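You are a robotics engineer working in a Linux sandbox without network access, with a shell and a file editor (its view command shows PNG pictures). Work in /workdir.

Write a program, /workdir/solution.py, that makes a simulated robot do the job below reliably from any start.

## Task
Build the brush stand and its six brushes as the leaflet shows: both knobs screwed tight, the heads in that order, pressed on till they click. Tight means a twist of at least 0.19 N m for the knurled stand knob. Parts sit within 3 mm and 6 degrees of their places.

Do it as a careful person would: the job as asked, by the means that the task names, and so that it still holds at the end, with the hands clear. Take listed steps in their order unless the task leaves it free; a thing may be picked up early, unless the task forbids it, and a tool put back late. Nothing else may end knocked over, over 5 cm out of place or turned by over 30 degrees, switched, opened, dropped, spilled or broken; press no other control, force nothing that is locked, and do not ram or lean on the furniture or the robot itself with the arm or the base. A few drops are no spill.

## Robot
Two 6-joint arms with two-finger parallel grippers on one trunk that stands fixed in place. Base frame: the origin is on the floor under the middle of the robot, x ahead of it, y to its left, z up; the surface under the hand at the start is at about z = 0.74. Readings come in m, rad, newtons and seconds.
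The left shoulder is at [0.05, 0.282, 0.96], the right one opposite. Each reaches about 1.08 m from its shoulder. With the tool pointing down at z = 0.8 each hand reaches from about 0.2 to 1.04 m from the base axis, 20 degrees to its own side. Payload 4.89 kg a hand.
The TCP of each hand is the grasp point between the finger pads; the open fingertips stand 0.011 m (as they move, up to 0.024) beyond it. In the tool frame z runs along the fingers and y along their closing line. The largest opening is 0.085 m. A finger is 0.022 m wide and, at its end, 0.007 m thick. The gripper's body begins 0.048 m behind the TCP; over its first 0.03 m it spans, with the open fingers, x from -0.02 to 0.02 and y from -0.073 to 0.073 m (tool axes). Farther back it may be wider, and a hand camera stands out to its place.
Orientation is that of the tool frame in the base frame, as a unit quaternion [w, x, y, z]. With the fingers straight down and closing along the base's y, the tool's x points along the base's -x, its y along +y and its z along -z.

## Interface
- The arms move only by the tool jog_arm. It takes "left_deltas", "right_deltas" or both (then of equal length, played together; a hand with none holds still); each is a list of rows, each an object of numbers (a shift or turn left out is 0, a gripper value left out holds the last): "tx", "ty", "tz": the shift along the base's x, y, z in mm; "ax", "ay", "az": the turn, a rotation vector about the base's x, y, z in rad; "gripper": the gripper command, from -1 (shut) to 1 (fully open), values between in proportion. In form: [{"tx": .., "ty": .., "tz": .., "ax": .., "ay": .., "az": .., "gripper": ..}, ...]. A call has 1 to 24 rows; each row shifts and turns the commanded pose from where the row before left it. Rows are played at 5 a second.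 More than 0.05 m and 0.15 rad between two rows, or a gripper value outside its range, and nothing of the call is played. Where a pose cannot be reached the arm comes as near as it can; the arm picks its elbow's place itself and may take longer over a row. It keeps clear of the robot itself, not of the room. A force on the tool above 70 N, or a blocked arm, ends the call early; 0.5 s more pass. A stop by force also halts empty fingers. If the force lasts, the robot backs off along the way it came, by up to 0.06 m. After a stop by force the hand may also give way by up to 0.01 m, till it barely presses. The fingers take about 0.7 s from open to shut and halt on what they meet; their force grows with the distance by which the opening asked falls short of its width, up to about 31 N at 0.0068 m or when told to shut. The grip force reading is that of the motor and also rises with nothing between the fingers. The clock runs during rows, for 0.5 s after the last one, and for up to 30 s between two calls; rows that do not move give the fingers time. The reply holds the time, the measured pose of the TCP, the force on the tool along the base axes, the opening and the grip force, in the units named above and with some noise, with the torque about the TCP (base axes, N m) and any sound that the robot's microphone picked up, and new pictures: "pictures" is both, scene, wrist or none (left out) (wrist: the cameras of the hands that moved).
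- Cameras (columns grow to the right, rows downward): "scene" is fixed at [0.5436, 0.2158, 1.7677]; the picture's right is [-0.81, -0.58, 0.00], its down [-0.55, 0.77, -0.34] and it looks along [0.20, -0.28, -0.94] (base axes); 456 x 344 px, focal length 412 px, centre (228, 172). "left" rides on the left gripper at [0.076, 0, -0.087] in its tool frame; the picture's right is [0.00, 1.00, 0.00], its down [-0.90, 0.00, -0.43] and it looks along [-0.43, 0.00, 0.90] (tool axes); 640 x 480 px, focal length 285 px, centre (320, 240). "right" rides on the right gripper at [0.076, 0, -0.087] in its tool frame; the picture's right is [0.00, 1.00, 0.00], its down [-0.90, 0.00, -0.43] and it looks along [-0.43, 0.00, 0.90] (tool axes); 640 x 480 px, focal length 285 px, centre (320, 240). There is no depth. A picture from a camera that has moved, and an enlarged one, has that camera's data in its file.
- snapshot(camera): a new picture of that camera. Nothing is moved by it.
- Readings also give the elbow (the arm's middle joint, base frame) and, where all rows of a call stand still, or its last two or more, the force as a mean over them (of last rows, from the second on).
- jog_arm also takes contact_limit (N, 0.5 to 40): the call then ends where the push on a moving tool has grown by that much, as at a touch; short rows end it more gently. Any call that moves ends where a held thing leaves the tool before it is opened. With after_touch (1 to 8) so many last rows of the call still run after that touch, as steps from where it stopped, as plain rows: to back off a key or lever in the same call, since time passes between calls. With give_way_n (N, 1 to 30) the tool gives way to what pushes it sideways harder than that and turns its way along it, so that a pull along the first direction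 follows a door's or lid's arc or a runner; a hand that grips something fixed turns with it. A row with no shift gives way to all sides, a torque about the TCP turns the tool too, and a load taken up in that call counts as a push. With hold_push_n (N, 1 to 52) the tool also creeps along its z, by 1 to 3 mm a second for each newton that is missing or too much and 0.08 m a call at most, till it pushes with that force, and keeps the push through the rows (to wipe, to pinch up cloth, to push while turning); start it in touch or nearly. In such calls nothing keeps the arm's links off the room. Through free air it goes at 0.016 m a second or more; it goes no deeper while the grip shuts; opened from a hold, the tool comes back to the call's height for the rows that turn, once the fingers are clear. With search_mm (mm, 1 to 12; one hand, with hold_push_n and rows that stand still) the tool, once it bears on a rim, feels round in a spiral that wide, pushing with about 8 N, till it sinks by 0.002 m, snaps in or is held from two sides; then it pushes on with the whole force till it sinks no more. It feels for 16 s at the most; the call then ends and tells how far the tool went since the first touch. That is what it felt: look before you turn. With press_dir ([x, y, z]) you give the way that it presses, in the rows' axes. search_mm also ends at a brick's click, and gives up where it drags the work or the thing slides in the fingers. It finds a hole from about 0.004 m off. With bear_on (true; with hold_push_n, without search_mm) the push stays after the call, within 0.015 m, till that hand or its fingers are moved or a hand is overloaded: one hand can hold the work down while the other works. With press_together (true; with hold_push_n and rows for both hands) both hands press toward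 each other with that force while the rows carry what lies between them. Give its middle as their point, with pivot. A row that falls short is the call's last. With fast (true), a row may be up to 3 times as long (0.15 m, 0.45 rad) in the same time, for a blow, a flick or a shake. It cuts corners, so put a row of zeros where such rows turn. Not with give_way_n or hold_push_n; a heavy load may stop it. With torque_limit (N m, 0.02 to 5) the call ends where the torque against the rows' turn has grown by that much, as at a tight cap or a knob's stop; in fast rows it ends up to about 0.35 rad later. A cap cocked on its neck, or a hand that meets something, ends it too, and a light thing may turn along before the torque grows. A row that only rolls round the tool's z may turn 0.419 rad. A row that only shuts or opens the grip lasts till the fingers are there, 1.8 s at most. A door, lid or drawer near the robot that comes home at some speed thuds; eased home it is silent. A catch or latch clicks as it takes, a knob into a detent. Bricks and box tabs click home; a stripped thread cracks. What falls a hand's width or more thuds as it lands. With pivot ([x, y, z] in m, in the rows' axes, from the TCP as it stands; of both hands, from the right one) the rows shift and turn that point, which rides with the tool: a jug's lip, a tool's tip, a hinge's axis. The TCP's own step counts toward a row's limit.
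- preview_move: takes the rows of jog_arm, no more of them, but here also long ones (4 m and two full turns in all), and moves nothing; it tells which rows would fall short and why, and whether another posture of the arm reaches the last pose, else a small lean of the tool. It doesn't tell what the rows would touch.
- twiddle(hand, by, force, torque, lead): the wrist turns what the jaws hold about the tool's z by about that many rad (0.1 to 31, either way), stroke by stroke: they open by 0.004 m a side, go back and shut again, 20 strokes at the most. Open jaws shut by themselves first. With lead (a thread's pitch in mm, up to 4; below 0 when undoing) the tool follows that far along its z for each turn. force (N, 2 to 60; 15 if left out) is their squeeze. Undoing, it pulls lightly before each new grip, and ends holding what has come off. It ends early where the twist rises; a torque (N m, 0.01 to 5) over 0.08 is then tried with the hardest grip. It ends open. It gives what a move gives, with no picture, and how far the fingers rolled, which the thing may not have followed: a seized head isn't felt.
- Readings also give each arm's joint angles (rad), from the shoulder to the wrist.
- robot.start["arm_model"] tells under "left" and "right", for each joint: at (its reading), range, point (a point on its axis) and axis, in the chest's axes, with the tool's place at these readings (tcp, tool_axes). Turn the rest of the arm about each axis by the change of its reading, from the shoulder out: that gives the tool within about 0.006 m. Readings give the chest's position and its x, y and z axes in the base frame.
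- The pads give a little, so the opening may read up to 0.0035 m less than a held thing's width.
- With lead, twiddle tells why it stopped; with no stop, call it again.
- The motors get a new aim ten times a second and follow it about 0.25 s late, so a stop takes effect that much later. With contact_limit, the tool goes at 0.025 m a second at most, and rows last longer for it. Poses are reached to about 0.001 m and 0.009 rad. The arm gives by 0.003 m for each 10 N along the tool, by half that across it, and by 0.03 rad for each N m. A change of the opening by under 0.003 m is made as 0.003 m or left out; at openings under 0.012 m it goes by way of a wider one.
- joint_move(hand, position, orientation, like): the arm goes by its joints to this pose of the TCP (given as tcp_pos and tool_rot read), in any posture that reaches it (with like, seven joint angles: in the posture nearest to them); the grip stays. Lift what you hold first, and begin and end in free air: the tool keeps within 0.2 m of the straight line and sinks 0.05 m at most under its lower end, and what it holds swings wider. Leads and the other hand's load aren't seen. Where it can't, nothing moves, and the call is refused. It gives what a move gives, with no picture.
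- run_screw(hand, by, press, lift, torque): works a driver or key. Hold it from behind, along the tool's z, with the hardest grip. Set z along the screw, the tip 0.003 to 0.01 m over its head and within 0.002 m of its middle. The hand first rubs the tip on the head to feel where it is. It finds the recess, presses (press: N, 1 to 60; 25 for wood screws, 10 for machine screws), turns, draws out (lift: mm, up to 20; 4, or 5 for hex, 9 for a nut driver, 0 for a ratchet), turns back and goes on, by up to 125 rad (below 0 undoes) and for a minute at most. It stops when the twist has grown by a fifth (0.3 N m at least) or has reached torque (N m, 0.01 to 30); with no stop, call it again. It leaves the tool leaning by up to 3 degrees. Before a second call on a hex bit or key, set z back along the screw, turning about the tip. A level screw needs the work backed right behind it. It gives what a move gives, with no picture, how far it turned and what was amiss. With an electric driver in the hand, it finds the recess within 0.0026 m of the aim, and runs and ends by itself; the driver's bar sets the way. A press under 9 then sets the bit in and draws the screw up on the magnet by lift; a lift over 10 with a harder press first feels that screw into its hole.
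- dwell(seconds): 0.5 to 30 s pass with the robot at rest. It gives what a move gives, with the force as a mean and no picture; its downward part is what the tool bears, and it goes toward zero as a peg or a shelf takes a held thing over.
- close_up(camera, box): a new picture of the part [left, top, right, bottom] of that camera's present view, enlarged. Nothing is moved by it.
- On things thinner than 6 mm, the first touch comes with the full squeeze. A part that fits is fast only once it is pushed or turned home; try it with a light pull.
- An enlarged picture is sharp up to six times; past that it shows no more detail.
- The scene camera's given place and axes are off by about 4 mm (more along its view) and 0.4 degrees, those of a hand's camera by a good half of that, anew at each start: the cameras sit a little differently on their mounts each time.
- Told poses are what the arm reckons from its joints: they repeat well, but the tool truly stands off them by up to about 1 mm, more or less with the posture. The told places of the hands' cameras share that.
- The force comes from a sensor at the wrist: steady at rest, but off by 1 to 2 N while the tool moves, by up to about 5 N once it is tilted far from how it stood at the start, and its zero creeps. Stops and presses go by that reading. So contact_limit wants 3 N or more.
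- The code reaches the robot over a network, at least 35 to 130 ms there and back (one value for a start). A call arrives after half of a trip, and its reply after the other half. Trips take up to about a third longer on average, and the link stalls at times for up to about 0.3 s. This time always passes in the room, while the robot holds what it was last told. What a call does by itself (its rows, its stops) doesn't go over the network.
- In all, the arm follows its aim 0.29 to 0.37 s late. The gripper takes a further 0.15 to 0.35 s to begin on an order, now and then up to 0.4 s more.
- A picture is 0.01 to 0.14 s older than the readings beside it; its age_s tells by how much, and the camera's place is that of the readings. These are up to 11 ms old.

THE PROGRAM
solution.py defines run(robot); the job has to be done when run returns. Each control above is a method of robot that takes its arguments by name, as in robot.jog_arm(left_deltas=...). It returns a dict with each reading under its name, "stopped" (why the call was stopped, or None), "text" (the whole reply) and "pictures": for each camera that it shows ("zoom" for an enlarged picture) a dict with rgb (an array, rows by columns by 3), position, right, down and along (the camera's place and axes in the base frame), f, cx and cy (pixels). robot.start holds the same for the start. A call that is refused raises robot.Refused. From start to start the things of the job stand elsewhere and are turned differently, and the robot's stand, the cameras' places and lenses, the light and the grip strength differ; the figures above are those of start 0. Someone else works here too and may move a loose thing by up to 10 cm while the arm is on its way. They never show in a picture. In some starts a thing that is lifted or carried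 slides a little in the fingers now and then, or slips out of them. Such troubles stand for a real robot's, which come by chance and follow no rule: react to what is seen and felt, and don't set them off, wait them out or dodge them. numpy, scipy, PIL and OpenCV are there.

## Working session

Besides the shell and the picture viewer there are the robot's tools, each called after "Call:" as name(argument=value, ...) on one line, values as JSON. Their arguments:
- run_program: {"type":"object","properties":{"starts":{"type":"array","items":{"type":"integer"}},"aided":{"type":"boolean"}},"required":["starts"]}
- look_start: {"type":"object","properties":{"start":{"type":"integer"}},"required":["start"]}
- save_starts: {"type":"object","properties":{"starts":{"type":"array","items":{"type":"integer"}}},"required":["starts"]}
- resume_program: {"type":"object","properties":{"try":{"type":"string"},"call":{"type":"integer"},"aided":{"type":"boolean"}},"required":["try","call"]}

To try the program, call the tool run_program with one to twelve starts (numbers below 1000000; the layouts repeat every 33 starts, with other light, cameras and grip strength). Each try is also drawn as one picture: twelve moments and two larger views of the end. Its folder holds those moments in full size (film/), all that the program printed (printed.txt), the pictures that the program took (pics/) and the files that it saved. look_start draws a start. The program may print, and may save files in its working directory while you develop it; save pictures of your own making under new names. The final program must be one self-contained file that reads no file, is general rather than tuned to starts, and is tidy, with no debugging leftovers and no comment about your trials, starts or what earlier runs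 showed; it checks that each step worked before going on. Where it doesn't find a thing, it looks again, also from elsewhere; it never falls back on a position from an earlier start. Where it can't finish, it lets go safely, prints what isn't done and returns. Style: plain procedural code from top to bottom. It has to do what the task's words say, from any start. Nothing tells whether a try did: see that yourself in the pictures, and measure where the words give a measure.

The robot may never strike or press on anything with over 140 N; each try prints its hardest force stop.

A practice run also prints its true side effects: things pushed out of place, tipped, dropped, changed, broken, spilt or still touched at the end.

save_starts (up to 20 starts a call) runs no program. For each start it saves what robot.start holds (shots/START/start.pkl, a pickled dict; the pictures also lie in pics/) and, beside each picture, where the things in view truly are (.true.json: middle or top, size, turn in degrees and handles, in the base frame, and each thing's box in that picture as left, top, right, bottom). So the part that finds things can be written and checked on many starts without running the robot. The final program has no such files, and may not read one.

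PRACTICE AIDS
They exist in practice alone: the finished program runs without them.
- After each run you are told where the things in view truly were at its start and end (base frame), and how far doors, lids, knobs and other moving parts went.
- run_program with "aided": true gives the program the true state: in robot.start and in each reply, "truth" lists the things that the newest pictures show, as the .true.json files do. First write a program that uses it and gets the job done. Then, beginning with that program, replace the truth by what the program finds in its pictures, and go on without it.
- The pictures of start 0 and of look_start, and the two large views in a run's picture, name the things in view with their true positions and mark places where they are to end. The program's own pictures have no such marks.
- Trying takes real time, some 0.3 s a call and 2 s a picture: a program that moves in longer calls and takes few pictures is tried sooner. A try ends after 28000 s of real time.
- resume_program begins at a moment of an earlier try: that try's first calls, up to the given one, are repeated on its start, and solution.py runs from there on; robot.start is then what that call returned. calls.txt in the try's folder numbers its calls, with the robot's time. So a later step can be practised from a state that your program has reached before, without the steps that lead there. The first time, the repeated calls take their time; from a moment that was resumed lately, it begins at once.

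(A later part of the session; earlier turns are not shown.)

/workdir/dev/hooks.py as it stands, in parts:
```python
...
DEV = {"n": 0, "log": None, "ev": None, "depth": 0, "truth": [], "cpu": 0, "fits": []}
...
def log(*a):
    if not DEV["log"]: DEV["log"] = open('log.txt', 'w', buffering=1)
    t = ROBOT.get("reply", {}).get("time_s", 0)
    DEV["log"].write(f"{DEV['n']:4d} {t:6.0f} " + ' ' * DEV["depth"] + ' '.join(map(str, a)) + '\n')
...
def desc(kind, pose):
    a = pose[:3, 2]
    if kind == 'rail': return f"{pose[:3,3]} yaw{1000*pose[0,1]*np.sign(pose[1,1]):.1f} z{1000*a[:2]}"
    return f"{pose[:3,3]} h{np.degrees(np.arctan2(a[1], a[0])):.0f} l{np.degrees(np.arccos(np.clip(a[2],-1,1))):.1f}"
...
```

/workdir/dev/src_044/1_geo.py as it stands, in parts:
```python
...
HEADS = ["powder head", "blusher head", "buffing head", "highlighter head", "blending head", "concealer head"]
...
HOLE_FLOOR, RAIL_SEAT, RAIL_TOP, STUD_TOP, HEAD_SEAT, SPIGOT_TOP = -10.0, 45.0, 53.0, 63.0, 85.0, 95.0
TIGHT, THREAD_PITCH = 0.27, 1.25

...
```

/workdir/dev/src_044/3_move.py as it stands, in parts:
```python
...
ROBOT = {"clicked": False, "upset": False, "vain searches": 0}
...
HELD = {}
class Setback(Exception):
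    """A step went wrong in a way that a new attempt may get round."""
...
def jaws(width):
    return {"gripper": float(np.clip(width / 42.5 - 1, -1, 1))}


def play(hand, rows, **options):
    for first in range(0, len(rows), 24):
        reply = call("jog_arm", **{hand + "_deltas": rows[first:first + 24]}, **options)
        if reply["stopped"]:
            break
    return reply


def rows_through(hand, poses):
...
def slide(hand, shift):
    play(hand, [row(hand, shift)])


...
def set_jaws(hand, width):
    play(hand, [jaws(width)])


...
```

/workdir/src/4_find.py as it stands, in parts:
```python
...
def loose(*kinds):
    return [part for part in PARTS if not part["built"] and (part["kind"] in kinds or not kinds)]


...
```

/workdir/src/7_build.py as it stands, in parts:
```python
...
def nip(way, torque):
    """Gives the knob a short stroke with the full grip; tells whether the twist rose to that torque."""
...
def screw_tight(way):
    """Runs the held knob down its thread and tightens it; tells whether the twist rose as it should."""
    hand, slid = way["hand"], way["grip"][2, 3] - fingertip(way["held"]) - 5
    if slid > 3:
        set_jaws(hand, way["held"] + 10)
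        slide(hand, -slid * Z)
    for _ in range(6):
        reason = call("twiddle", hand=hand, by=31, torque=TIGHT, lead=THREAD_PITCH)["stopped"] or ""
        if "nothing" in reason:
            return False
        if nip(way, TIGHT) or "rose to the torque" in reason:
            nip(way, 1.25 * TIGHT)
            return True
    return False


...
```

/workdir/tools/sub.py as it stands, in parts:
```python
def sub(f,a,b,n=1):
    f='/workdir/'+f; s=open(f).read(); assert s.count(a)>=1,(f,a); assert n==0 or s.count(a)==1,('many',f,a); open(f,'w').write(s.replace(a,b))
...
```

View /workdir/runs/045_start674/film.png

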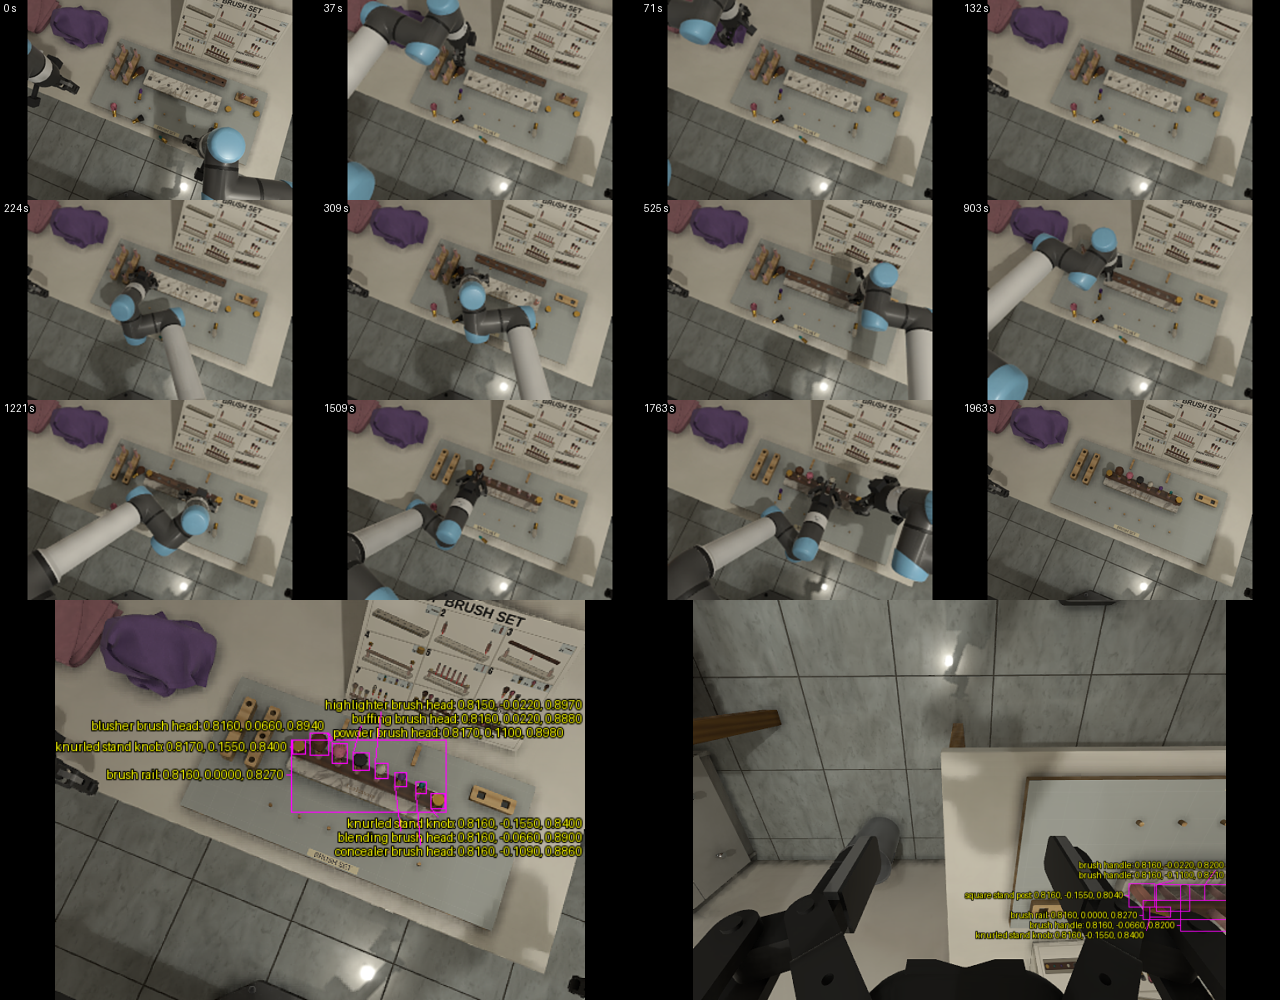

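```bash
cd /workdir; f() { awk -v a=$2 -v b=$3 '$1>=a && $1<=b' runs/045_start$1/log.txt | grep -vE "plan_f|recover" | cut -c1-170; echo; }; f 674 290 362; f 674 625 668; f 684 362 392; f 662 168 225
```

```text
 290    634   inspect -> left stud True 0.89 [ -0.2 155.   52.8] h-31 l0.1 
 290    634  sighted -> [ -0.2 155.   53. ] h0 l0.0 
 295    645  grasp -> 0.93[-1.   0.1  0. ]0.0 open26.0 tool[-165.4 -165.5    8.9] z[   0.6   -0.2 -100. ] y[ -0.3 100.   -0.2] 
 297    646  grip  0.79[-0.  -0.1 -0.9]0.0 
 299    651  grip  0.78[-0.  -0.2 -1.2]0.0 
 303    656  press -> [ -0.2 155.1  60.2] h-90 l0.1 F[0.5 0.4 5.8] open26.0 
 304    720   STOP twiddle None | time_s: 720.0
 308    726   nip -> False 0.27 
 309    788   STOP twiddle None | time_s: 788.2
 313    794   nip -> False 0.27 
 314    820   STOP twiddle it turns too hard, or the strokes slip, at about 0.24 N m | time_s: 820.0
 318    828   nip -> False 0.27 
 319    902   STOP twiddle None | time_s: 902.5
 323    910   nip -> False 0.27 
 324    974   STOP twiddle None | time_s: 973.8
 328    982   nip -> False 0.27 
 329   1044   STOP twiddle None | time_s: 1044.0
 333   1049   nip -> False 0.27 
 333   1049  screw_tight -> False tool[  1.2 155.6  84.4] z[   1.1   -2.  -100. ] y[ -7.9 -99.7   2. ] 
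 339   1059  inspect -> left knob True 0.84 [  0.4 154.8  52.7] h0 l0.0 
 339   1059 PRINT Setback: the knob does not sit as it should 
 339   1059 fit knob y155 ======
 343   1064  inspect -> left knob True 0.86 [  0.3 154.8  52.8] h0 l0.0 
 348   1074  grasp -> 0.80[-0.   0.1  0. ]0.0 open25.5 tool[  0.1 154.8  81.8] z[   0.2   -0.4 -100. ] y[ -0.5 100.   -0.4] 
 349   1086   STOP twiddle the twist at the wrist rose to the torque asked for | time_s: 1086.0
 353   1093   nip -> False 0.27 
 357   1100   nip -> False 0.34 
 357   1100  screw_tight -> True tool[  0.1 154.7  81.7] z[  -0.    -0.4 -100. ] y[21.  97.8 -0.4] 

 625   1588  press -> [ 0.1 66.  89.6] h175 l0.7 F[0.4 0.6 8.6] open16.5 
 631   1593   bear_down -> 99.5:12 97.1:11 95.8:11 95.2:14 93.9:14 91.7:14 
 644   1607   bear_down -> 100.2:4 100.0:8 99.0:9 97.9:10 96.8:12 95.7:13 94.1:14 91.9:14 
 644   1607  click_on -> False [ 0.1 66.1 81.9] h165 l1.6 open15.2 
 651   1616  inspect -> left blusher head True 0.85 [ 0.1 65.8 89. ] h15 l0.1 
 651   1616 PRINT Setback: the blusher head does not sit as it should 
 651   1616 fit blusher head y66 ======
 651   1616  press_home left
 658   1626    HEARD heard: snap
 658   1626   bear_down -> 174.8:5 174.6:8 174.9:12 174.8:15 170.7:9 
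 665   1636  inspect -> left blusher head True 0.83 [ 0.5 65.6 84.6] h11 l0.1 
 665   1636 fit -> True 
 665   1636 fit buffing head y22 ======

 365    917  inspect -> left handle True 0.86 [-49.5 250.2 -20.4] h-150 l0.1 
 367    922 PRINT Setback: the handle seems to have moved 0.87[-3.9 -1.4 -0. ]0.0
 369    926 fit handle y-110 ======
 373    932  inspect -> left handle True 0.85 [-49.8 250.1 -20.1] h-140 l0.0 
 375    937 PRINT Setback: the handle seems to have moved 0.87[-4.  -1.4 -0. ]0.0
 377    941 fit handle y-110 ======
 381    948  inspect -> left handle True 0.85 [-50.  250.3 -19.9] h-103 l0.1 
 386    958  grasp -> 0.89[-1.8 -1.1 -0. ]0.0 open14.1 tool[-56.  246.3  73.7] z[ 62.8  32.2 -70.9] y[-45.8  88.9  -0.2] 
 388    960  grip  0.98[-0.2  0.5 -0.9]0.1 
 390    965  grip  0.96[-0.   0.4 -1.4]0.1 

 173    245  inspect -> left rail True 0.67 [104.7   0.3  -9.7] yaw-2.8 z[48.1 -3. ] 
 177    252   inspect -> left post True 0.94 [ -0.5 155.4  -9.4] h-91 l0.7 
 181    258   inspect -> left post True 0.91 [  -0.1 -154.4   -9.5] h-81 l0.5 
 181    258  sighted -> [-0.3 -0.2 45. ] yaw-1.6 z[0. 0.] 
 186    270  grasp -> 0.64[ 0.  -0.1 -0. ]0.1 open36.4 tool[106.3  10.7   7.3] z[ -3.  -64.2 -76.6] y[99.9  1.  -4.7] 
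 188    272  grip CHANGED 0.26[ 0.5  0.  -2.1]0.3 [105.4   0.1  33. ] yaw-10.1 z[46.9  3.1]
 190    276  grip  0.18[-0.  -0.   2.1]0.3 
 190    276 PRINT Setback: the rail does not seem to sit well in the fingers 
 195    288  set_down -> rail [104.8   0.5 -10.5] yaw-0.7 z[43.5  2.4] for [104.7   0.3  -9.7] yaw-2.8 z[48.1 -3. ] 
 195    288 fit rail y0 ======
 199    296  inspect -> left rail True 0.56 [104.9   0.1  -9.8] yaw-5.7 z[40.6 -2.2] 
 203    303   inspect -> left post True 0.95 [ -0.9 155.6  -9. ] h-94 l0.6 
 207    309   inspect -> left post True 0.90 [  -0.3 -154.2   -9.6] h-82 l0.4 
 207    309  sighted -> [-0.6  0.  45. ] yaw-2.5 z[0. 0.] 
 212    321  grasp -> 0.69[-0.3 -0.4 -0. ]0.0 open36.4 tool[105.4  11.    7.8] z[ -3.2 -64.2 -76.6] y[99.9  0.2 -4.4] 
 214    322  grip  0.19[ 0.3 -0.  -2.6]0.8 
 214    322 PRINT Setback: the rail does not seem to sit well in the fingers 
 219    333  set_down -> rail [105.4  -0.3  -9.8] yaw-9.9 z[37.8 -2.1] for [104.9   0.1  -9.8] yaw-5.7 z[40.6 -2.2] 
 219    333 fit rail y0 ======
 223    340  inspect -> left rail True 0.68 [105.3  -0.3  -9.9] yaw-13.3 z[47.7 -1.1] 
```

```bash
cd /workdir; f() { awk -v a=$2 -v b=$3 '$1>=a && $1<=b' runs/045_start$1/log.txt | grep -vE "plan_f|recover| grip  " | cut -c1-150; echo; }; f 670 129 190;  f 675 121 175; f 679 770 790; f 665 239 256
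```

```text
 132    186  inspect -> right post True 0.92 [  69.5 -307.7  -19.5] h-36 l0.4 
 137    194  grasp -> 0.96[-0.4 -0.1 -0. ]0.1 open16.1 tool[  64.2 -307.9   23.2] z[ 70.3   1.  -71.1] y[ -1.  100.    0.4] 
 145    207  side post ['0.79', '0.79'] [-0.8 -0.  -0.4] swing0.4
 151    216  press -> [   0.5 -154.5    0. ] h179 l0.7 F[-1.4 -2.5  9.6] open16.1 
 157    226  side post ['0.81', '0.81'] [-0.9 -0.   0.3] swing1.0
 162    234  press -> [   1.1 -154.5   -0. ] h-178 l0.4 F[-0.6 -2.4  8.9] open16.1 
 168    241  press -> [   0.9 -155.1    0.3] h176 l0.5 F[-1.  -2.4  9. ] open16.1 
 173    247  press -> [   1.5 -153.4    0.2] h-131 l0.2 F[-1.1 -2.1  9.7] open16.1 
 179    254  press -> [  -0.8 -153.6   -0.4] h-162 l0.4 F[-1.7 -2.7  8.9] open16.1 
 185    261  press -> [  -1.4 -154.7   -8. ] h12 l0.2 F[-0.5 -2.4  2.2] open16.1 

 124    169  inspect -> right post True 0.90 [  69.3 -307.8  -19.8] h-43 l0.4 
 129    178  grasp -> 0.91[ 1.1 -0.   0. ]0.1 open16.0 tool[  64.4 -307.9   22.8] z[ 70.6   1.1 -70.8] y[ -1.7 100.   -0.1] 
 137    192  side post ['0.79', '0.79'] [-1.4 -0.   0.2] swing0.8
 142    200  press -> [  -0.1 -155.4   -0.1] h179 l0.6 F[-1.  -3.4  8.7] open16.0 
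 148    211  side post ['0.78', '0.78'] [-0.6  0.   0.1] swing0.3
 152    218  press -> [  -0.3 -155.3   -0.1] h179 l0.3 F[-1.  -2.9 10.3] open16.0 
 157    223  press -> [   2.2 -155.2    0.2] h170 l0.6 F[-1.4 -3.7  9.8] open16.0 
 162    230  press -> [   1.2 -154.1    0.1] h173 l0.6 F[-1.  -2.7  9.8] open16.0 
 168    236  press -> [  -1.  -153.     0.3] h-124 l0.6 F[-0.9 -3.4 10.3] open16.0 
 174    244  press -> [  -2.  -154.8   -9.6] h-159 l0.4 F[-0.8 -3.2  9.7] open16.0 

 772   1686   inspect -> left handle True 0.93 [   0.7 -109.7  -10.9] h72 l0.1 
 772   1686  sighted -> [   0.7 -109.6   85. ] h0 l0.0 
 777   1697  grasp -> 0.98[-0.2 -0.  -0. ]0.2 open16.0 tool[-157.1  209.7    8.8] z[-48.4  -1.1 -87.5] y[ -2.9 100.    0.3] 
 778   1698  STOP jog_arm stopped in row 3 (left hand): the held thing left the tool; the commanded pose is now the measured one | 
 778   1698 PRINT Setback: the left hand was stopped: stopped in row 3 (left hand): the held thing left the tool; the commanded pose is now the measur
 778   1698 fit concealer head y-110 ======
 782   1705  inspect -> left concealer head True 0.94 [-182.2  209.1  -10.8] h2 l95.4 
 786   1712   inspect -> left handle True 0.90 [   0.1 -109.7  -10.4] h75 l0.2 
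 786   1712  sighted -> [   0.2 -109.4   85. ] h0 l0.0 

 243    358  inspect -> right knob True 1.00 [-115.7 -351.4  -20. ] h0 l0.0 
 247    365   inspect -> right stud True 0.93 [   0.4 -155.3   52.7] h71 l0.1 
 247    365  sighted -> [   0.4 -155.3   53. ] h0 l0.0 
 252    375 PRINT Setback: the right hand does not hold the knob 0.93[-0.9  0.3  0. ]0.0
 254    380 fit knob y-155 ======
```

```bash
cd /workdir; python3 tools/ev.py 045_start662 3 0.66 188 190 214; grep -h "STOP twiddle" runs/04[2-5]_*/log.txt | sed 's/.*twiddle //; s/ |.*//' | sort | uniq -c; grep -h "nip ->" runs/04[2-5]_*/log.txt | awk '{print $5,$6}' | sort | uniq -c;  for f in runs/04[245]_*/log.txt; do awk '/ fit .*======/ {k=$4} k=="rail" && / grip / {s=$0; sub(/.* grip (CHANGED)? */,"",s); printf "%s ", substr(s,1,4)}' $f; echo -n "| "; done
```

```text
    129 None
      1 it turns too hard, or the strokes slip, at about 0.24 N m
      1 it turns too hard, or the strokes slip, at about 0.25 N m
      1 it turns too hard, or the strokes slip, at about 0.26 N m
     62 the twist at the wrist rose to the torque asked for
    142 False 0.27
     30 False 0.34
     52 True 0.27
     33 True 0.34
0.42 0.39 | 0.28 0.30 | 0.34 0.43 | 0.37 0.42 | 0.42 0.48 | 0.38 0.46 | 0.45 0.49 | 0.40 0.45 0.19 0.43 0.43 | 0.36 0.24 0.33 0.38 | 0.45 0.32 | 0.45 0.46 0.50 | 0.31 0.37 | 0.44 0.51 | 0.37 0.38 | 0.40 0.49 | 0.47 0.50 | 0.39 0.49 | 0.38 0.44 | 0.33 0.34 | 0.35 0.40 | 0.39 0.44 | 0.26 0.18 0.19 0.22 0.26 | 0.42 0.40 | 0.42 0.40 | 0.36 0.43 | 0.43 0.47 | 0.35 0.37 | 0.42 0.50 | 0.36 0.40 | 0.37 0.43 | 0.31 0.31 | 0.38 0.39 0.43 | 
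```

View /workdir/v/m.png

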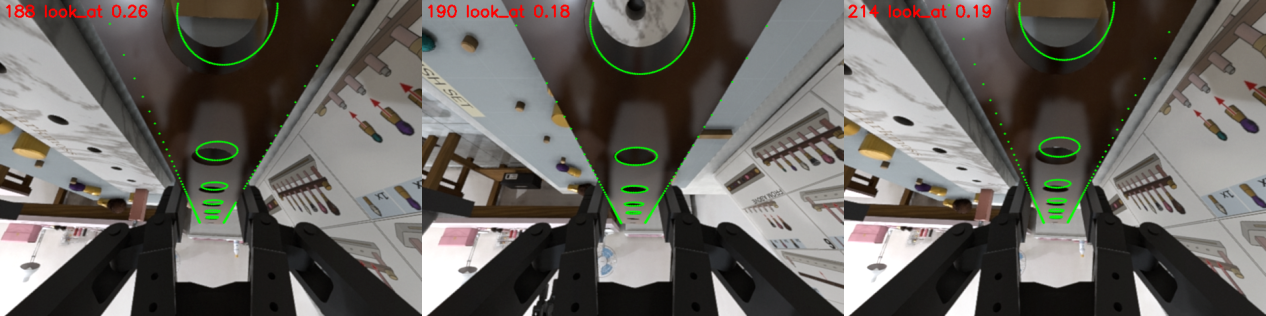

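```bash
cd /workdir; cat > /tmp/e.py <<'E'
exec(open('/workdir/tools/sub.py').read())
sub('src/1_geo.py','TIGHT, THREAD_PITCH = 0.27, 1.25','TIGHT_ENOUGH, TIGHT, TIGHTEST, THREAD_PITCH = 0.21, 0.27, 0.34, 1.25')
sub('src/7_build.py','''        if nip(way, TIGHT) or "rose to the torque" in reason:
            nip(way, 1.25 * TIGHT)
''','''        if nip(way, TIGHT_ENOUGH) or "rose to the torque" in reason:
            nip(way, TIGHTEST)
''')
E
python3 /tmp/e.py
cat > dev/x_drop.py <<'E'

import sys, zlib
_follow2 = follow
CHANCE = {"post": 0.15, "rail": 0.35, "knob": 0.5, "handle": 0.2}
def follow(h, poses, *a):
    f = sys._getframe(1)
    if h in HELD and f.f_code.co_name == 'travel' and f.f_back.f_back.f_code.co_name == 'lower_in' and f.f_back.f_back.f_back.f_code.co_name == 'put_on':
        rng = DEV.setdefault("rng", np.random.default_rng(zlib.crc32(np.asarray(ROBOT["controls"].start["pictures"].get("scene", {"rgb": np.zeros(3)})["rgb"]).tobytes())))
        kind = HELD[h]["part"]["kind"]; key = (kind, round(poses[-1][1, 3] / 20) * (kind not in HEADS))
        if key not in DEV.setdefault("tried", set()):
            DEV["tried"].add(key)
            if rng.random() < CHANCE.get(kind, 0.7):
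                near = [k for k, p in enumerate(poses) if abs((p @ HELD[h]["grip"])[0, 3]) < 75 and abs((p @ HELD[h]["grip"])[1, 3]) < 200
                        and np.linalg.norm((p - poses[-1])[:2, 3]) > 3 and k > 2]
                if near:
                    k = int(rng.choice(near)); rows = rows_through(h, poses[:k + 1]); more = rows_through(h, poses[:k + 3])[len(rows):]
                    rows[-1] |= jaws(HELD[h]["held"] + 12)
                    play(h, rows + more); log('PRINT forced drop', kind, (poses[k] @ HELD[h]["grip"])[:3, 3].round())
                    slide(h, 10 * Z); set_jaws(h, 0)
                    raise Setback("dropped")
    return _follow2(h, poses, *a)
_persist = persist
def persist(n, step, *a):
    r = _persist(min(n, 7), step, *a)
    if not r and a and a[0] in HEADS:
        log('PRINT GAVE UP', a[0], [desc(p['kind'], p['pose']) for p in loose(a[0])]); ROBOT["vain searches"] = 0
        return True
    return r
E
tools/build.sh dev dev/x_drop.py
```

```text
(no output)
```

Call:
run_program(starts=[674,686,692,693,696,699,703,704])

```text
start 674: the program ran to its end; ended at 1056 s after 496 calls; force stops 0; side effects: none; picture: runs/046_start674/film.png
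truly, at the start (base frame, m): brush rail middle [0.921, 0.0, 0.772], turned -90.0 degrees; square stand post middle [0.886, -0.252, 0.794], turned -90.0 degrees; square stand post middle [0.886, -0.308, 0.794], turned -90.0 degrees; brush handle middle [0.766, 0.31, 0.81], turned -90.0 degrees; brush handle middle [0.766, 0.25, 0.81], turned -90.0 degrees; brush handle middle [0.826, 0.31, 0.81], turned -90.0 degrees; brush handle middle [0.826, 0.25, 0.81], turned -90.0 degrees; brush handle middle [0.886, 0.31, 0.81], turned -90.0 degrees; brush handle middle [0.886, 0.25, 0.81], turned -90.0 degrees; knurled stand knob middle [0.816, -0.217, 0.767], turned 103.0 degrees; knurled stand knob middle [0.842, -0.339, 0.767], turned 174.0 degrees; powder brush head middle [0.822, 0.215, 0.772], turned 99.0 degrees; blusher brush head middle [0.625, 0.247, 0.769], turned -96.0 degrees; buffing brush head middle [0.624, 0.132, 0.768], turned 81.0 degrees; highlighter brush head middle [0.704, -0.194, 0.769], turned -65.0 degrees; blending brush head middle [0.734, 0.169, 0.766], turned 103.0 degrees
truly, at the end (base frame, m): brush rail middle [0.816, 0.0, 0.827], turned -90.0 degrees; square stand post middle [0.816, 0.155, 0.804], turned -90.0 degrees; square stand post middle [0.816, -0.155, 0.804], turned -92.0 degrees; brush handle middle [0.766, 0.31, 0.81], turned -90.0 degrees; brush handle middle [0.766, 0.25, 0.81], turned -90.0 degrees; brush handle middle [0.826, 0.31, 0.81], turned -90.0 degrees; brush handle middle [0.826, 0.25, 0.81], turned -90.0 degrees; brush handle middle [0.886, 0.31, 0.81], turned -90.0 degrees; brush handle middle [0.886, 0.25, 0.81], turned -90.0 degrees; knurled stand knob middle [0.816, -0.155, 0.84], turned 38.0 degrees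; knurled stand knob middle [0.789, 0.102, 0.787], turned 117.0 degrees; powder brush head middle [0.774, 0.211, 0.772], turned 89.0 degrees; blusher brush head middle [0.625, 0.247, 0.769], turned -97.0 degrees; buffing brush head middle [0.624, 0.132, 0.768], turned 80.0 degrees; highlighter brush head middle [0.704, -0.194, 0.769], turned -65.0 degrees; blending brush head middle [0.734, 0.169, 0.766], turned 103.0 degrees
Stopped. Not done: knob, handle, handle, handle, handle, handle, handle, powder head, blusher head, buffing head, highlighter head, blending head, concealer head

start 686: the program ran to its end; ended at 450 s after 284 calls; force stops 0; side effects: none; picture: runs/046_start686/film.png
truly, at the start (base frame, m): brush rail middle [0.921, 0.0, 0.772], turned -90.0 degrees; square stand post middle [0.886, -0.252, 0.794], turned -90.0 degrees; square stand post middle [0.886, -0.308, 0.794], turned -90.0 degrees; brush handle middle [0.766, 0.31, 0.81], turned -90.0 degrees; brush handle middle [0.766, 0.25, 0.81], turned -90.0 degrees; brush handle middle [0.826, 0.31, 0.81], turned -90.0 degrees; brush handle middle [0.826, 0.25, 0.81], turned -90.0 degrees; brush handle middle [0.886, 0.31, 0.81], turned -90.0 degrees; brush handle middle [0.886, 0.25, 0.81], turned -90.0 degrees; knurled stand knob middle [0.69, -0.27, 0.767], turned 119.0 degrees; knurled stand knob middle [0.936, -0.244, 0.767], turned 119.0 degrees; powder brush head middle [0.672, 0.282, 0.773], turned 114.0 degrees; blusher brush head middle [1.011, 0.391, 0.752], turned -154.0 degrees; buffing brush head middle [0.933, -0.359, 0.768], turned -35.0 degrees; highlighter brush head middle [0.822, -0.217, 0.769], turned -104.0 degrees; blending brush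 head middle [0.651, -0.021, 0.766], turned 48.0 degrees
truly, at the end (base frame, m): brush rail middle [0.843, 0.031, 0.782], turned -90.0 degrees; square stand post middle [0.816, 0.155, 0.804], turned -90.0 degrees; square stand post middle [0.816, -0.155, 0.804], turned -90.0 degrees; brush handle middle [0.766, 0.31, 0.81], turned -90.0 degrees; brush handle middle [0.766, 0.25, 0.81], turned -90.0 degrees; brush handle middle [0.826, 0.31, 0.81], turned -90.0 degrees; brush handle middle [0.826, 0.25, 0.81], turned -90.0 degrees; brush handle middle [0.886, 0.31, 0.81], turned -90.0 degrees; brush handle middle [0.886, 0.25, 0.81], turned -90.0 degrees; knurled stand knob middle [0.69, -0.27, 0.767], turned 119.0 degrees; knurled stand knob middle [0.936, -0.244, 0.767], turned 119.0 degrees; powder brush head middle [0.672, 0.279, 0.772], turned 124.0 degrees; blusher brush head middle [1.011, 0.391, 0.752], turned -154.0 degrees; buffing brush head middle [0.933, -0.359, 0.768], turned -35.0 degrees; highlighter brush head middle [0.822, -0.217, 0.769], turned -104.0 degrees; blending brush head middle [0.651, -0.021, 0.766], turned 48.0 degrees
Stopped. Not done: rail, knob, knob, handle, handle, handle, handle, handle, handle, powder head, blusher head, buffing head, highlighter head, blending head, concealer head

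start 692: the program ran to its end; ended at 1074 s after 1238 calls; force stops 0; side effects: none; picture: runs/046_start692/film.png
truly, at the start (base frame, m): brush rail middle [0.921, 0.0, 0.772], turned -90.0 degrees; square stand post middle [0.886, -0.252, 0.794], turned -90.0 degrees; square stand post middle [0.886, -0.308, 0.794], turned -90.0 degrees; brush handle middle [0.766, 0.31, 0.81], turned -90.0 degrees; brush handle middle [0.766, 0.25, 0.81], turned -90.0 degrees; brush handle middle [0.826, 0.31, 0.81], turned -90.0 degrees; brush handle middle [0.826, 0.25, 0.81], turned -90.0 degrees; brush handle middle [0.886, 0.31, 0.81], turned -90.0 degrees; brush handle middle [0.886, 0.25, 0.81], turned -90.0 degrees; knurled stand knob middle [0.868, -0.39, 0.753], turned -9.0 degrees; knurled stand knob middle [0.842, -0.28, 0.767], turned 167.0 degrees; powder brush head middle [0.623, 0.053, 0.771], turned 167.0 degrees; blusher brush head middle [0.849, 0.425, 0.752], turned -107.0 degrees; buffing brush head middle [0.763, -0.42, 0.751], turned 60.0 degrees; highlighter brush head middle [0.734, -0.051, 0.769], turned 100.0 degrees; blending brush head middle [0.712, 0.198, 0.766], turned 41.0 degrees
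truly, at the end (base frame, m): brush rail middle [0.867, 0.0, 0.772], turned -90.0 degrees; square stand post middle [0.816, 0.155, 0.804], turned -90.0 degrees; square stand post middle [0.816, -0.155, 0.804], turned -90.0 degrees; brush handle middle [0.766, 0.31, 0.81], turned -90.0 degrees; brush handle middle [0.766, 0.25, 0.81], turned -90.0 degrees; brush handle middle [0.826, 0.31, 0.81], turned -90.0 degrees; brush handle middle [0.826, 0.25, 0.81], turned -90.0 degrees; brush handle middle [0.886, 0.31, 0.81], turned -90.0 degrees; brush handle middle [0.886, 0.25, 0.81], turned -90.0 degrees; knurled stand knob middle [0.868, -0.39, 0.753], turned -9.0 degrees; knurled stand knob middle [0.842, -0.28, 0.767], turned 167.0 degrees; powder brush head middle [0.623, 0.053, 0.771], turned 167.0 degrees; blusher brush head middle [0.849, 0.425, 0.752], turned -107.0 degrees; buffing brush head middle [0.763, -0.42, 0.751], turned 60.0 degrees; highlighter brush head middle [0.734, -0.051, 0.769], turned 100.0 degrees; blending brush head middle [0.712, 0.198, 0.766], turned 41.0 degrees
Stopped. Not done: rail, knob, knob, handle, handle, handle, handle, handle, handle, powder head, blusher head, buffing head, highlighter head, blending head, concealer head

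start 693: the program ran to its end; ended at 365 s after 247 calls; force stops 0; side effects: none; picture: runs/046_start693/film.png
truly, at the start (base frame, m): brush rail middle [0.921, 0.0, 0.772], turned -90.0 degrees; square stand post middle [0.886, -0.252, 0.794], turned -90.0 degrees; square stand post middle [0.886, -0.308, 0.794], turned -90.0 degrees; brush handle middle [0.766, 0.31, 0.81], turned -90.0 degrees; brush handle middle [0.766, 0.25, 0.81], turned -90.0 degrees; brush handle middle [0.826, 0.31, 0.81], turned -90.0 degrees; brush handle middle [0.826, 0.25, 0.81], turned -90.0 degrees; brush handle middle [0.886, 0.31, 0.81], turned -90.0 degrees; brush handle middle [0.886, 0.25, 0.81], turned -90.0 degrees; knurled stand knob middle [0.749, -0.308, 0.767], turned 102.0 degrees; knurled stand knob middle [0.97, -0.335, 0.749], turned 121.0 degrees; powder brush head middle [0.713, 0.287, 0.773], turned -80.0 degrees; blusher brush head middle [0.734, 0.145, 0.77], turned 151.0 degrees; buffing brush head middle [0.642, -0.073, 0.77], turned 103.0 degrees; highlighter brush head middle [0.635, 0.06, 0.769], turned 14.0 degrees; blending brush head middle [0.639, -0.184, 0.766], turned 72.0 degrees
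truly, at the end (base frame, m): brush rail middle [0.872, 0.001, 0.762], turned -90.0 degrees; square stand post middle [0.816, 0.155, 0.804], turned -91.0 degrees; square stand post middle [0.816, -0.155, 0.804], turned -90.0 degrees; brush handle middle [0.766, 0.31, 0.81], turned -90.0 degrees; brush handle middle [0.766, 0.25, 0.81], turned -90.0 degrees; brush handle middle [0.826, 0.31, 0.81], turned -90.0 degrees; brush handle middle [0.826, 0.25, 0.81], turned -90.0 degrees; brush handle middle [0.886, 0.31, 0.81], turned -90.0 degrees; brush handle middle [0.886, 0.25, 0.81], turned -90.0 degrees; knurled stand knob middle [0.749, -0.308, 0.767], turned 102.0 degrees; knurled stand knob middle [0.97, -0.335, 0.749], turned 121.0 degrees; powder brush head middle [0.709, 0.286, 0.772], turned -135.0 degrees; blusher brush head middle [0.736, 0.149, 0.77], turned 88.0 degrees; buffing brush head middle [0.646, -0.072, 0.769], turned 40.0 degrees; highlighter brush head middle [0.636, 0.057, 0.769], turned -57.0 degrees; blending brush head middle [0.639, -0.182, 0.766], turned 74.0 degrees
Stopped. Not done: rail, knob, knob, handle, handle, handle, handle, handle, handle, powder head, blusher head, buffing head, highlighter head, blending head, concealer head

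start 696: the program ran to its end; ended at 331 s after 216 calls; force stops 0; side effects: none; picture: runs/046_start696/film.png
truly, at the start (base frame, m): brush rail middle [0.921, 0.0, 0.772], turned -90.0 degrees; square stand post middle [0.886, -0.252, 0.794], turned -90.0 degrees; square stand post middle [0.886, -0.308, 0.794], turned -90.0 degrees; brush handle middle [0.766, 0.31, 0.81], turned -90.0 degrees; brush handle middle [0.766, 0.25, 0.81], turned -90.0 degrees; brush handle middle [0.826, 0.31, 0.81], turned -90.0 degrees; brush handle middle [0.826, 0.25, 0.81], turned -90.0 degrees; brush handle middle [0.886, 0.31, 0.81], turned -90.0 degrees; brush handle middle [0.886, 0.25, 0.81], turned -90.0 degrees; knurled stand knob middle [0.706, -0.327, 0.767], turned -176.0 degrees; knurled stand knob middle [0.868, -0.205, 0.767], turned 21.0 degrees; powder brush head middle [0.692, -0.002, 0.772], turned -109.0 degrees; blusher brush head middle [0.726, 0.189, 0.77], turned 155.0 degrees; buffing brush head middle [0.775, -0.223, 0.769], turned -25.0 degrees; highlighter brush head middle [0.663, 0.283, 0.769], turned -9.0 degrees; blending brush head middle [0.93, -0.342, 0.766], turned -30.0 degrees
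truly, at the end (base frame, m): brush rail middle [0.872, -0.004, 0.762], turned -90.0 degrees; square stand post middle [0.816, 0.155, 0.804], turned -90.0 degrees; square stand post middle [0.816, -0.155, 0.804], turned -90.0 degrees; brush handle middle [0.766, 0.31, 0.81], turned -90.0 degrees; brush handle middle [0.766, 0.25, 0.81], turned -90.0 degrees; brush handle middle [0.826, 0.31, 0.81], turned -90.0 degrees; brush handle middle [0.826, 0.25, 0.81], turned -90.0 degrees; brush handle middle [0.886, 0.31, 0.81], turned -90.0 degrees; brush handle middle [0.886, 0.25, 0.81], turned -90.0 degrees; knurled stand knob middle [0.706, -0.327, 0.767], turned -176.0 degrees; knurled stand knob middle [0.868, -0.205, 0.767], turned 21.0 degrees; powder brush head middle [0.692, -0.002, 0.772], turned -109.0 degrees; blusher brush head middle [0.726, 0.189, 0.77], turned 155.0 degrees; buffing brush head middle [0.775, -0.223, 0.769], turned -25.0 degrees; highlighter brush head middle [0.663, 0.283, 0.769], turned -9.0 degrees; blending brush head middle [0.93, -0.342, 0.766], turned -30.0 degrees
Stopped. Not done: rail, knob, knob, handle, handle, handle, handle, handle, handle, powder head, blusher head, buffing head, highlighter head, blending head, concealer head

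start 699: the program ran to its end; ended at 390 s after 250 calls; force stops 0; side effects: none; picture: runs/046_start699/film.png
truly, at the start (base frame, m): brush rail middle [0.921, -0.1, 0.772], turned -90.0 degrees; square stand post middle [0.886, -0.352, 0.794], turned -90.0 degrees; square stand post middle [0.886, -0.408, 0.794], turned -90.0 degrees; brush handle middle [0.766, 0.21, 0.81], turned -90.0 degrees; brush handle middle [0.766, 0.15, 0.81], turned -90.0 degrees; brush handle middle [0.826, 0.21, 0.81], turned -90.0 degrees; brush handle middle [0.826, 0.15, 0.81], turned -90.0 degrees; brush handle middle [0.886, 0.21, 0.81], turned -90.0 degrees; brush handle middle [0.886, 0.15, 0.81], turned -90.0 degrees; knurled stand knob middle [0.643, -0.195, 0.767], turned 103.0 degrees; knurled stand knob middle [0.737, -0.26, 0.767], turned 62.0 degrees; powder brush head middle [0.719, 0.071, 0.772], turned 89.0 degrees; blusher brush head middle [0.707, 0.196, 0.77], turned 11.0 degrees; buffing brush head middle [0.602, -0.125, 0.761], turned 144.0 degrees; highlighter brush head middle [0.65, 0.069, 0.769], turned -108.0 degrees; blending brush head middle [0.749, -0.114, 0.766], turned -35.0 degrees
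truly, at the end (base frame, m): brush rail middle [0.843, -0.101, 0.782], turned -90.0 degrees; square stand post middle [0.816, 0.055, 0.804], turned -90.0 degrees; square stand post middle [0.816, -0.255, 0.804], turned -90.0 degrees; brush handle middle [0.766, 0.21, 0.81], turned -90.0 degrees; brush handle middle [0.766, 0.15, 0.81], turned -90.0 degrees; brush handle middle [0.826, 0.21, 0.81], turned -90.0 degrees; brush handle middle [0.826, 0.15, 0.81], turned -90.0 degrees; brush handle middle [0.886, 0.21, 0.81], turned -90.0 degrees; brush handle middle [0.886, 0.15, 0.81], turned -90.0 degrees; knurled stand knob middle [0.643, -0.195, 0.767], turned 103.0 degrees; knurled stand knob middle [0.737, -0.26, 0.767], turned 62.0 degrees; powder brush head middle [0.719, 0.071, 0.772], turned 89.0 degrees; blusher brush head middle [0.707, 0.196, 0.77], turned 11.0 degrees; buffing brush head middle [0.602, -0.125, 0.761], turned 147.0 degrees; highlighter brush head middle [0.65, 0.069, 0.769], turned -108.0 degrees; blending brush head middle [0.749, -0.114, 0.766], turned -35.0 degrees
Stopped. Not done: rail, knob, knob, handle, handle, handle, handle, handle, handle, powder head, blusher head, buffing head, highlighter head, blending head, concealer head

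start 703: the program ran to its end; ended at 755 s after 336 calls; force stops 0; side effects: bs buffing on the floor; picture: runs/046_start703/film.png
truly, at the start (base frame, m): brush rail middle [0.921, 0.05, 0.772], turned -90.0 degrees; square stand post middle [0.886, -0.202, 0.794], turned -90.0 degrees; square stand post middle [0.886, -0.258, 0.794], turned -90.0 degrees; brush handle middle [0.766, 0.36, 0.81], turned -90.0 degrees; brush handle middle [0.766, 0.3, 0.81], turned -90.0 degrees; brush handle middle [0.826, 0.36, 0.81], turned -90.0 degrees; brush handle middle [0.826, 0.3, 0.81], turned -90.0 degrees; brush handle middle [0.886, 0.36, 0.81], turned -90.0 degrees; brush handle middle [0.886, 0.3, 0.81], turned -90.0 degrees; knurled stand knob middle [0.75, 0.062, 0.767], turned -1.0 degrees; knurled stand knob middle [0.734, -0.158, 0.767], turned -13.0 degrees; powder brush head middle [0.637, 0.295, 0.773], turned -82.0 degrees; blusher brush head middle [0.669, 0.081, 0.77], turned 159.0 degrees; buffing brush head middle [0.641, 0.175, 0.769], turned -18.0 degrees; highlighter brush head middle [0.733, 0.153, 0.769], turned 147.0 degrees; blending brush head middle [0.927, -0.149, 0.766], turned -88.0 degrees
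truly, at the end (base frame, m): brush rail middle [0.605, 0.105, 0.776], turned -66.0 degrees; square stand post middle [0.816, 0.205, 0.804], turned -90.0 degrees; square stand post middle [0.689, -0.027, 0.772], turned -66.0 degrees; brush handle middle [0.766, 0.36, 0.81], turned -90.0 degrees; brush handle middle [0.766, 0.3, 0.81], turned -90.0 degrees; brush handle middle [0.826, 0.36, 0.81], turned -90.0 degrees; brush handle middle [0.826, 0.3, 0.81], turned -90.0 degrees; brush handle middle [0.886, 0.36, 0.81], turned -90.0 degrees; brush handle middle [0.886, 0.3, 0.81], turned -90.0 degrees; knurled stand knob middle [0.657, -0.041, 0.778], turned -44.0 degrees; knurled stand knob middle [0.711, -0.137, 0.771], turned -78.0 degrees; powder brush head middle [0.641, 0.295, 0.772], turned -39.0 degrees; blusher brush head middle [0.677, 0.083, 0.77], turned 161.0 degrees; buffing brush head middle [0.506, 0.122, 0.011], turned 119.0 degrees; highlighter brush head middle [0.733, 0.153, 0.769], turned 147.0 degrees; blending brush head middle [0.927, -0.149, 0.766], turned -88.0 degrees
Stopped. Not done: knob, handle, handle, handle, handle, handle, handle, powder head, blusher head, buffing head, highlighter head, blending head, concealer head

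start 704: the program ran to its end; ended at 804 s after 323 calls; force stops 0; side effects: none; picture: runs/046_start704/film.png
truly, at the start (base frame, m): brush rail middle [0.921, 0.0, 0.772], turned -90.0 degrees; square stand post middle [0.886, -0.252, 0.794], turned -90.0 degrees; square stand post middle [0.886, -0.308, 0.794], turned -90.0 degrees; brush handle middle [0.766, 0.31, 0.81], turned -90.0 degrees; brush handle middle [0.766, 0.25, 0.81], turned -90.0 degrees; brush handle middle [0.826, 0.31, 0.81], turned -90.0 degrees; brush handle middle [0.826, 0.25, 0.81], turned -90.0 degrees; brush handle middle [0.886, 0.31, 0.81], turned -90.0 degrees; brush handle middle [0.886, 0.25, 0.81], turned -90.0 degrees; knurled stand knob middle [0.792, -0.213, 0.767], turned -64.0 degrees; knurled stand knob middle [0.718, -0.028, 0.767], turned -75.0 degrees; powder brush head middle [0.729, -0.259, 0.773], turned 60.0 degrees; blusher brush head middle [0.731, 0.169, 0.77], turned 162.0 degrees; buffing brush head middle [0.681, -0.314, 0.769], turned -22.0 degrees; highlighter brush head middle [0.723, 0.219, 0.769], turned 122.0 degrees; blending brush head middle [0.6, 0.048, 0.748], turned 169.0 degrees
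truly, at the end (base frame, m): brush rail middle [0.816, 0.0, 0.827], turned -90.0 degrees; square stand post middle [0.816, -0.155, 0.804], turned -92.0 degrees; brush handle middle [0.766, 0.31, 0.81], turned -90.0 degrees; brush handle middle [0.766, 0.25, 0.81], turned -90.0 degrees; brush handle middle [0.826, 0.31, 0.81], turned -90.0 degrees; brush handle middle [0.826, 0.25, 0.81], turned -90.0 degrees; brush handle middle [0.886, 0.31, 0.81], turned -90.0 degrees; brush handle middle [0.886, 0.25, 0.81], turned -90.0 degrees; knurled stand knob middle [0.816, -0.155, 0.84], turned -140.0 degrees; knurled stand knob middle [0.731, -0.143, 0.767], turned -69.0 degrees; powder brush head middle [0.731, -0.259, 0.772], turned 33.0 degrees; blusher brush head middle [0.731, 0.169, 0.77], turned 162.0 degrees; buffing brush head middle [0.681, -0.314, 0.769], turned -22.0 degrees; highlighter brush head middle [0.723, 0.219, 0.769], turned 122.0 degrees; blending brush head middle [0.6, 0.048, 0.748], turned 169.0 degrees; concealer brush head middle [0.621, 0.257, 0.765], turned 35.0 degrees
Stopped. Not done: knob, handle, handle, handle, handle, handle, handle, powder head, blusher head, buffing head, highlighter head, blending head, concealer head
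```

```bash
cd /workdir; f() { awk -v a=$2 -v b=$3 '$1>=a && $1<=b' runs/046_start$1/log.txt | grep -vE "plan_f|plan_s|recover| grip  " | cut -c1-170; echo; }; f 703 180 340; f 704 235 330
```

```text
 180    264  grip CHANGED 0.40[ 0.2 -0.  -5.2]0.6 [ 0.2 -0.1 77.6] yaw-1.5 z[ -2.4 -10.9]
 183    271  press -> [ 1.2 -0.1 44.4] yaw0.4 z[ 2.9 -1.9] F[-1.4 -0.2  4.4] open36.1 
 190    283  inspect -> left rail True 0.70 [ 1.5 -0.6 44.9] yaw-0.9 z[-0.7 -4.1] 
 190    283 fit -> True cpu5.5
 190    283 fit knob y-155 ======
 195    294  inspect -> right knob True 0.98 [ -80.7 -208.   -20. ] h0 l0.0 
 199    301   inspect -> right stud True 0.92 [   0.4 -154.8   53. ] h116 l0.2 
 199    301  sighted -> [   0.3 -154.8   53. ] h0 l0.0 
 204    311  grasp -> 0.98[-1.1 -0.1  0. ]0.0 open25.5 tool[ -81.  -208.3    8.9] z[  -0.2   -0.2 -100. ] y[ -0.3 100.   -0.2] 
 206    312  grip CHANGED 0.98[-0.   0.6 -2.1]0.0 [ -81. -208.   23.] h90 l0.1
 207    315  PRINT forced drop knob [ -16. -165.   74.]
 209    318 PRINT Setback: dropped 
 209    318 fit knob y-155 ======
 213    324  inspect -> right knob True 0.96 [-65.2  12.2 -20. ] h0 l0.0 
 217    331   inspect -> right stud True 0.87 [   0.6 -155.    52.8] h93 l0.1 
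 217    331  sighted -> [   0.6 -154.9   53. ] h0 l0.0 
 222    339  grasp -> 0.99[-0.9 -0.2  0. ]0.0 open25.5 tool[-64.7  12.3   8.4] z[  -0.    -0.2 -100. ] y[  0.3 100.   -0.2] 
 229    351  press -> [   1.3 -155.4   60.4] h-153 l0.3 F[ 0.4 -2.   5.2] open25.5 
 230    419   STOP twiddle None | time_s: 418.7
 234    425   nip -> False 0.21 
 235    489   STOP twiddle None | time_s: 488.9
 239    495   nip -> False 0.21 
 240    530   STOP twiddle the twist at the wrist rose to the torque asked for | time_s: 530.1
 244    535   nip -> True 0.21 
 248    540   nip -> True 0.34 
 248    540  screw_tight -> True tool[  -0.9 -155.9   85.3] z[   0.6    0.1 -100. ] y[-22.4  97.5  -0.1] 
 254    547  inspect -> right knob True 0.86 [   1.  -154.9   52.4] h0 l0.0 
 254    547 fit -> True 
 254    547 fit knob y155 ======
 258    551  inspect -> right knob True 0.63 [  -1.3 -153.6   80.9] h-22 l167.3 
 258    551  get_at knob
 260    562 PRINT Setback: the knob seems to have moved 0.28[-1.  -0.4 -0. ]0.0
 260    562 fit knob y155 ======
 264    567  inspect -> right knob True 0.84 [   2.3 -156.    52. ] h138 l9.3 
 264    567  get_at knob
 264    567   plan_pushing -> knob None 
 264    567 PRINT Setback: the knob cannot be got at 
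 264    567 fit knob y155 ======
 268    605  inspect -> right knob True 0.70 [   0.6 -154.9   52.3] h0 l0.0 
 268    605  get_at knob
 268    605   plan_pushing -> knob None 
 268    605 PRINT Setback: the knob cannot be got at 
 268    605 fit knob y155 ======
 272    637  inspect -> right knob True 0.95 [   1.4 -154.9   51.8] h0 l0.0 
 272    637  get_at knob
 277    656   grasp -> 0.73[-0.6  0.   0. ]0.0 open26.0 tool[  -8.3 -155.6   85.8] z[ 25.8  -0.  -96.6] y[  0.3 100.    0.1] 
 283    666   set_down -> knob [-166.  -154.9  -12.9] h0 l0.0 for [-165.  -154.7  -19. ] h0 l0.0 
 283    666 fit -> False cpu11.6
 283    666 fit knob y155 ======
 288    677  inspect -> left knob True 0.72 [-155.1 -154.7   -2.5] h-177 l74.1 
 288    677  get_at knob
 293    686   grasp -> 0.68[-0.1 -0.3  0. ]0.6 open25.5 tool[-177.2 -155.6   15.3] z[ 48.7   2.8 -87.3] y[-5.7 99.8  0. ] 
 296    691    HEARD heard: thud, thud
 298    694    SHORT left [ 0.2  1.7 -6. ] tool[-155.6 -105.9   33. ] z[-60.1 -35.4 -71.7] y[-50.2  86.5  -0.6] reach64
 301    698   set_down -> knob [-165.3 -111.8    5.3] h0 l0.0 for [-165.  -109.7  -19. ] h0 l0.0 
 301    698 fit -> False 
 301    698 fit knob y155 ======
 305    703  inspect -> left knob True 0.71 [-153.4 -102.7   -0.4] h-158 l82.8 
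 305    703  get_at knob
 310    712   grasp -> 0.67[-0.5 -0.4  0. ]0.0 open26.0 tool[-175.2 -111.5   13.8] z[ 56.7  22.8 -79.2] y[-37.6  92.7  -0.3] 
 315    720    SHORT left [-1.7  2.2 -5.6] tool[-154.8 -149.8   31.7] z[-53.3 -45.1 -71.6] y[-64.3  76.5  -0.3] reach78
 318    724   set_down -> knob [-162.7 -157.4    6.6] h0 l0.0 for [-165.  -154.7  -19. ] h0 l0.0 
 318    724 fit -> False 
 318    724 fit knob y155 ======
 322    729  inspect -> left knob True 0.72 [-154.4 -149.5   -1.2] h-146 l82.3 
 322    729  get_at knob
 327    739   grasp -> 0.69[0.5 0.3 0. ]0.4 open26.0 tool[-174.  -162.    13.9] z[ 50.2  33.9 -79.6] y[-56.   82.9  -0. ] 
 335    750   set_down -> knob [-163.7  -95.6    5. ] h0 l0.0 for [-165.   -94.7  -19. ] h0 l0.0 
 335    750 fit -> False 
 336    755 PRINT Stopped. Not done: knob, handle, handle, handle, handle, handle, handle, powder head, blusher head, buffing head, highlighter head, blending head, conce
 336    755 END

 235    346  inspect -> right knob True 1.00 [ -23.8 -213.1  -20. ] h0 l0.0 
 235    346  get_at knob
 240    360   grasp -> 1.00[-0.5  0.2  0. ]0.0 open25.6 tool[ -36.8 -213.2    7.3] z[ 70.9  -0.1 -70.5] y[  0.  100.   -0.2] 
 246    371   set_down -> knob [-165.3 -210.   -20. ] h0 l0.0 for [-165.  -210.2  -19. ] h0 l0.0 
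 246    371 fit -> False cpu5.0
 246    371 fit knob y-155 ======
 250    377  inspect -> right knob True 1.00 [-164.7 -210.3  -20. ] h0 l0.0 
 254    384   inspect -> right stud True 0.93 [   0.4 -154.9   53.2] h-161 l0.0 
 254    384  sighted -> [   0.4 -154.9   53. ] h0 l0.0 
 259    394  grasp -> 1.00[-0.9  0.1  0. ]0.0 open26.0 tool[-164.3 -210.1    9.1] z[   0.4    0.2 -100. ] y[ -0.3 100.    0.2] 
 267    406  press -> [   1.2 -154.9   60.7] h0 l0.2 F[-0.2 -1.1  7. ] open26.0 
 268    472   STOP twiddle None | time_s: 471.5
 272    478   nip -> False 0.21 
 273    542   STOP twiddle None | time_s: 541.6
 277    548   nip -> False 0.21 
 278    582   STOP twiddle the twist at the wrist rose to the torque asked for | time_s: 582.4
 282    587   nip -> True 0.21 
 286    594   nip -> False 0.34 
 286    594  screw_tight -> True tool[   0.2 -155.    84.4] z[   0.6   -0.  -100. ] y[10.1 99.5  0. ] 
 292    602  inspect -> right knob True 0.89 [   0.5 -155.1   52.6] h0 l0.0 
 292    602 fit -> True 
 292    602 fit knob y155 ======
 296    606  inspect -> right knob True 0.63 [  -2.  -155.2   81.3] h0 l167.7 
 296    606  get_at knob
 298    620 PRINT Setback: the knob seems to have moved 0.28[-3.9  0.  -0. ]0.0
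 298    620 fit knob y155 ======
 302    624  inspect -> right knob True 0.86 [   0.6 -155.1   51.6] h0 l0.0 
 302    624  get_at knob
 302    624   plan_pushing -> knob None 
 302    624 PRINT Setback: the knob cannot be got at 
 302    624 fit knob y155 ======
 306    659  inspect -> right knob True 0.68 [  -0.2 -155.    53. ] h0 l0.0 
 306    659  get_at knob
 306    659   plan_pushing -> knob None 
 306    659 PRINT Setback: the knob cannot be got at 
 306    659 fit knob y155 ======
 310    690  inspect -> right knob True 0.70 [  -0.2 -154.9   52.9] h0 l0.0 
 310    690  get_at knob
 310    690   plan_pushing -> knob None 
 310    690 PRINT Setback: the knob cannot be got at 
 310    690 fit knob y155 ======
 314    724  inspect -> right knob True 0.95 [   0.7 -155.1   52. ] h0 l0.0 
 314    724  get_at knob
 314    724   plan_pushing -> knob None 
 314    724 PRINT Setback: the knob cannot be got at 
 314    724 fit knob y155 ======
 318    751  inspect -> right knob True 0.69 [  -0.3 -154.9   52.9] h0 l0.0 
 318    751  get_at knob
 318    751   plan_pushing -> knob None 
 318    751 PRINT Setback: the knob cannot be got at 
 318    751 fit knob y155 ======
 322    780  inspect -> right knob True 0.94 [   1.  -155.1   51.9] h0 l0.0 
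 322    780  get_at knob
 322    780   plan_pushing -> knob None 
 322    780 PRINT Setback: the knob cannot be got at 
 323    804 PRINT Stopped. Not done: knob, handle, handle, handle, handle, handle, handle, powder head, blusher head, buffing head, highlighter head, blending head, conce
 323    804 END
```

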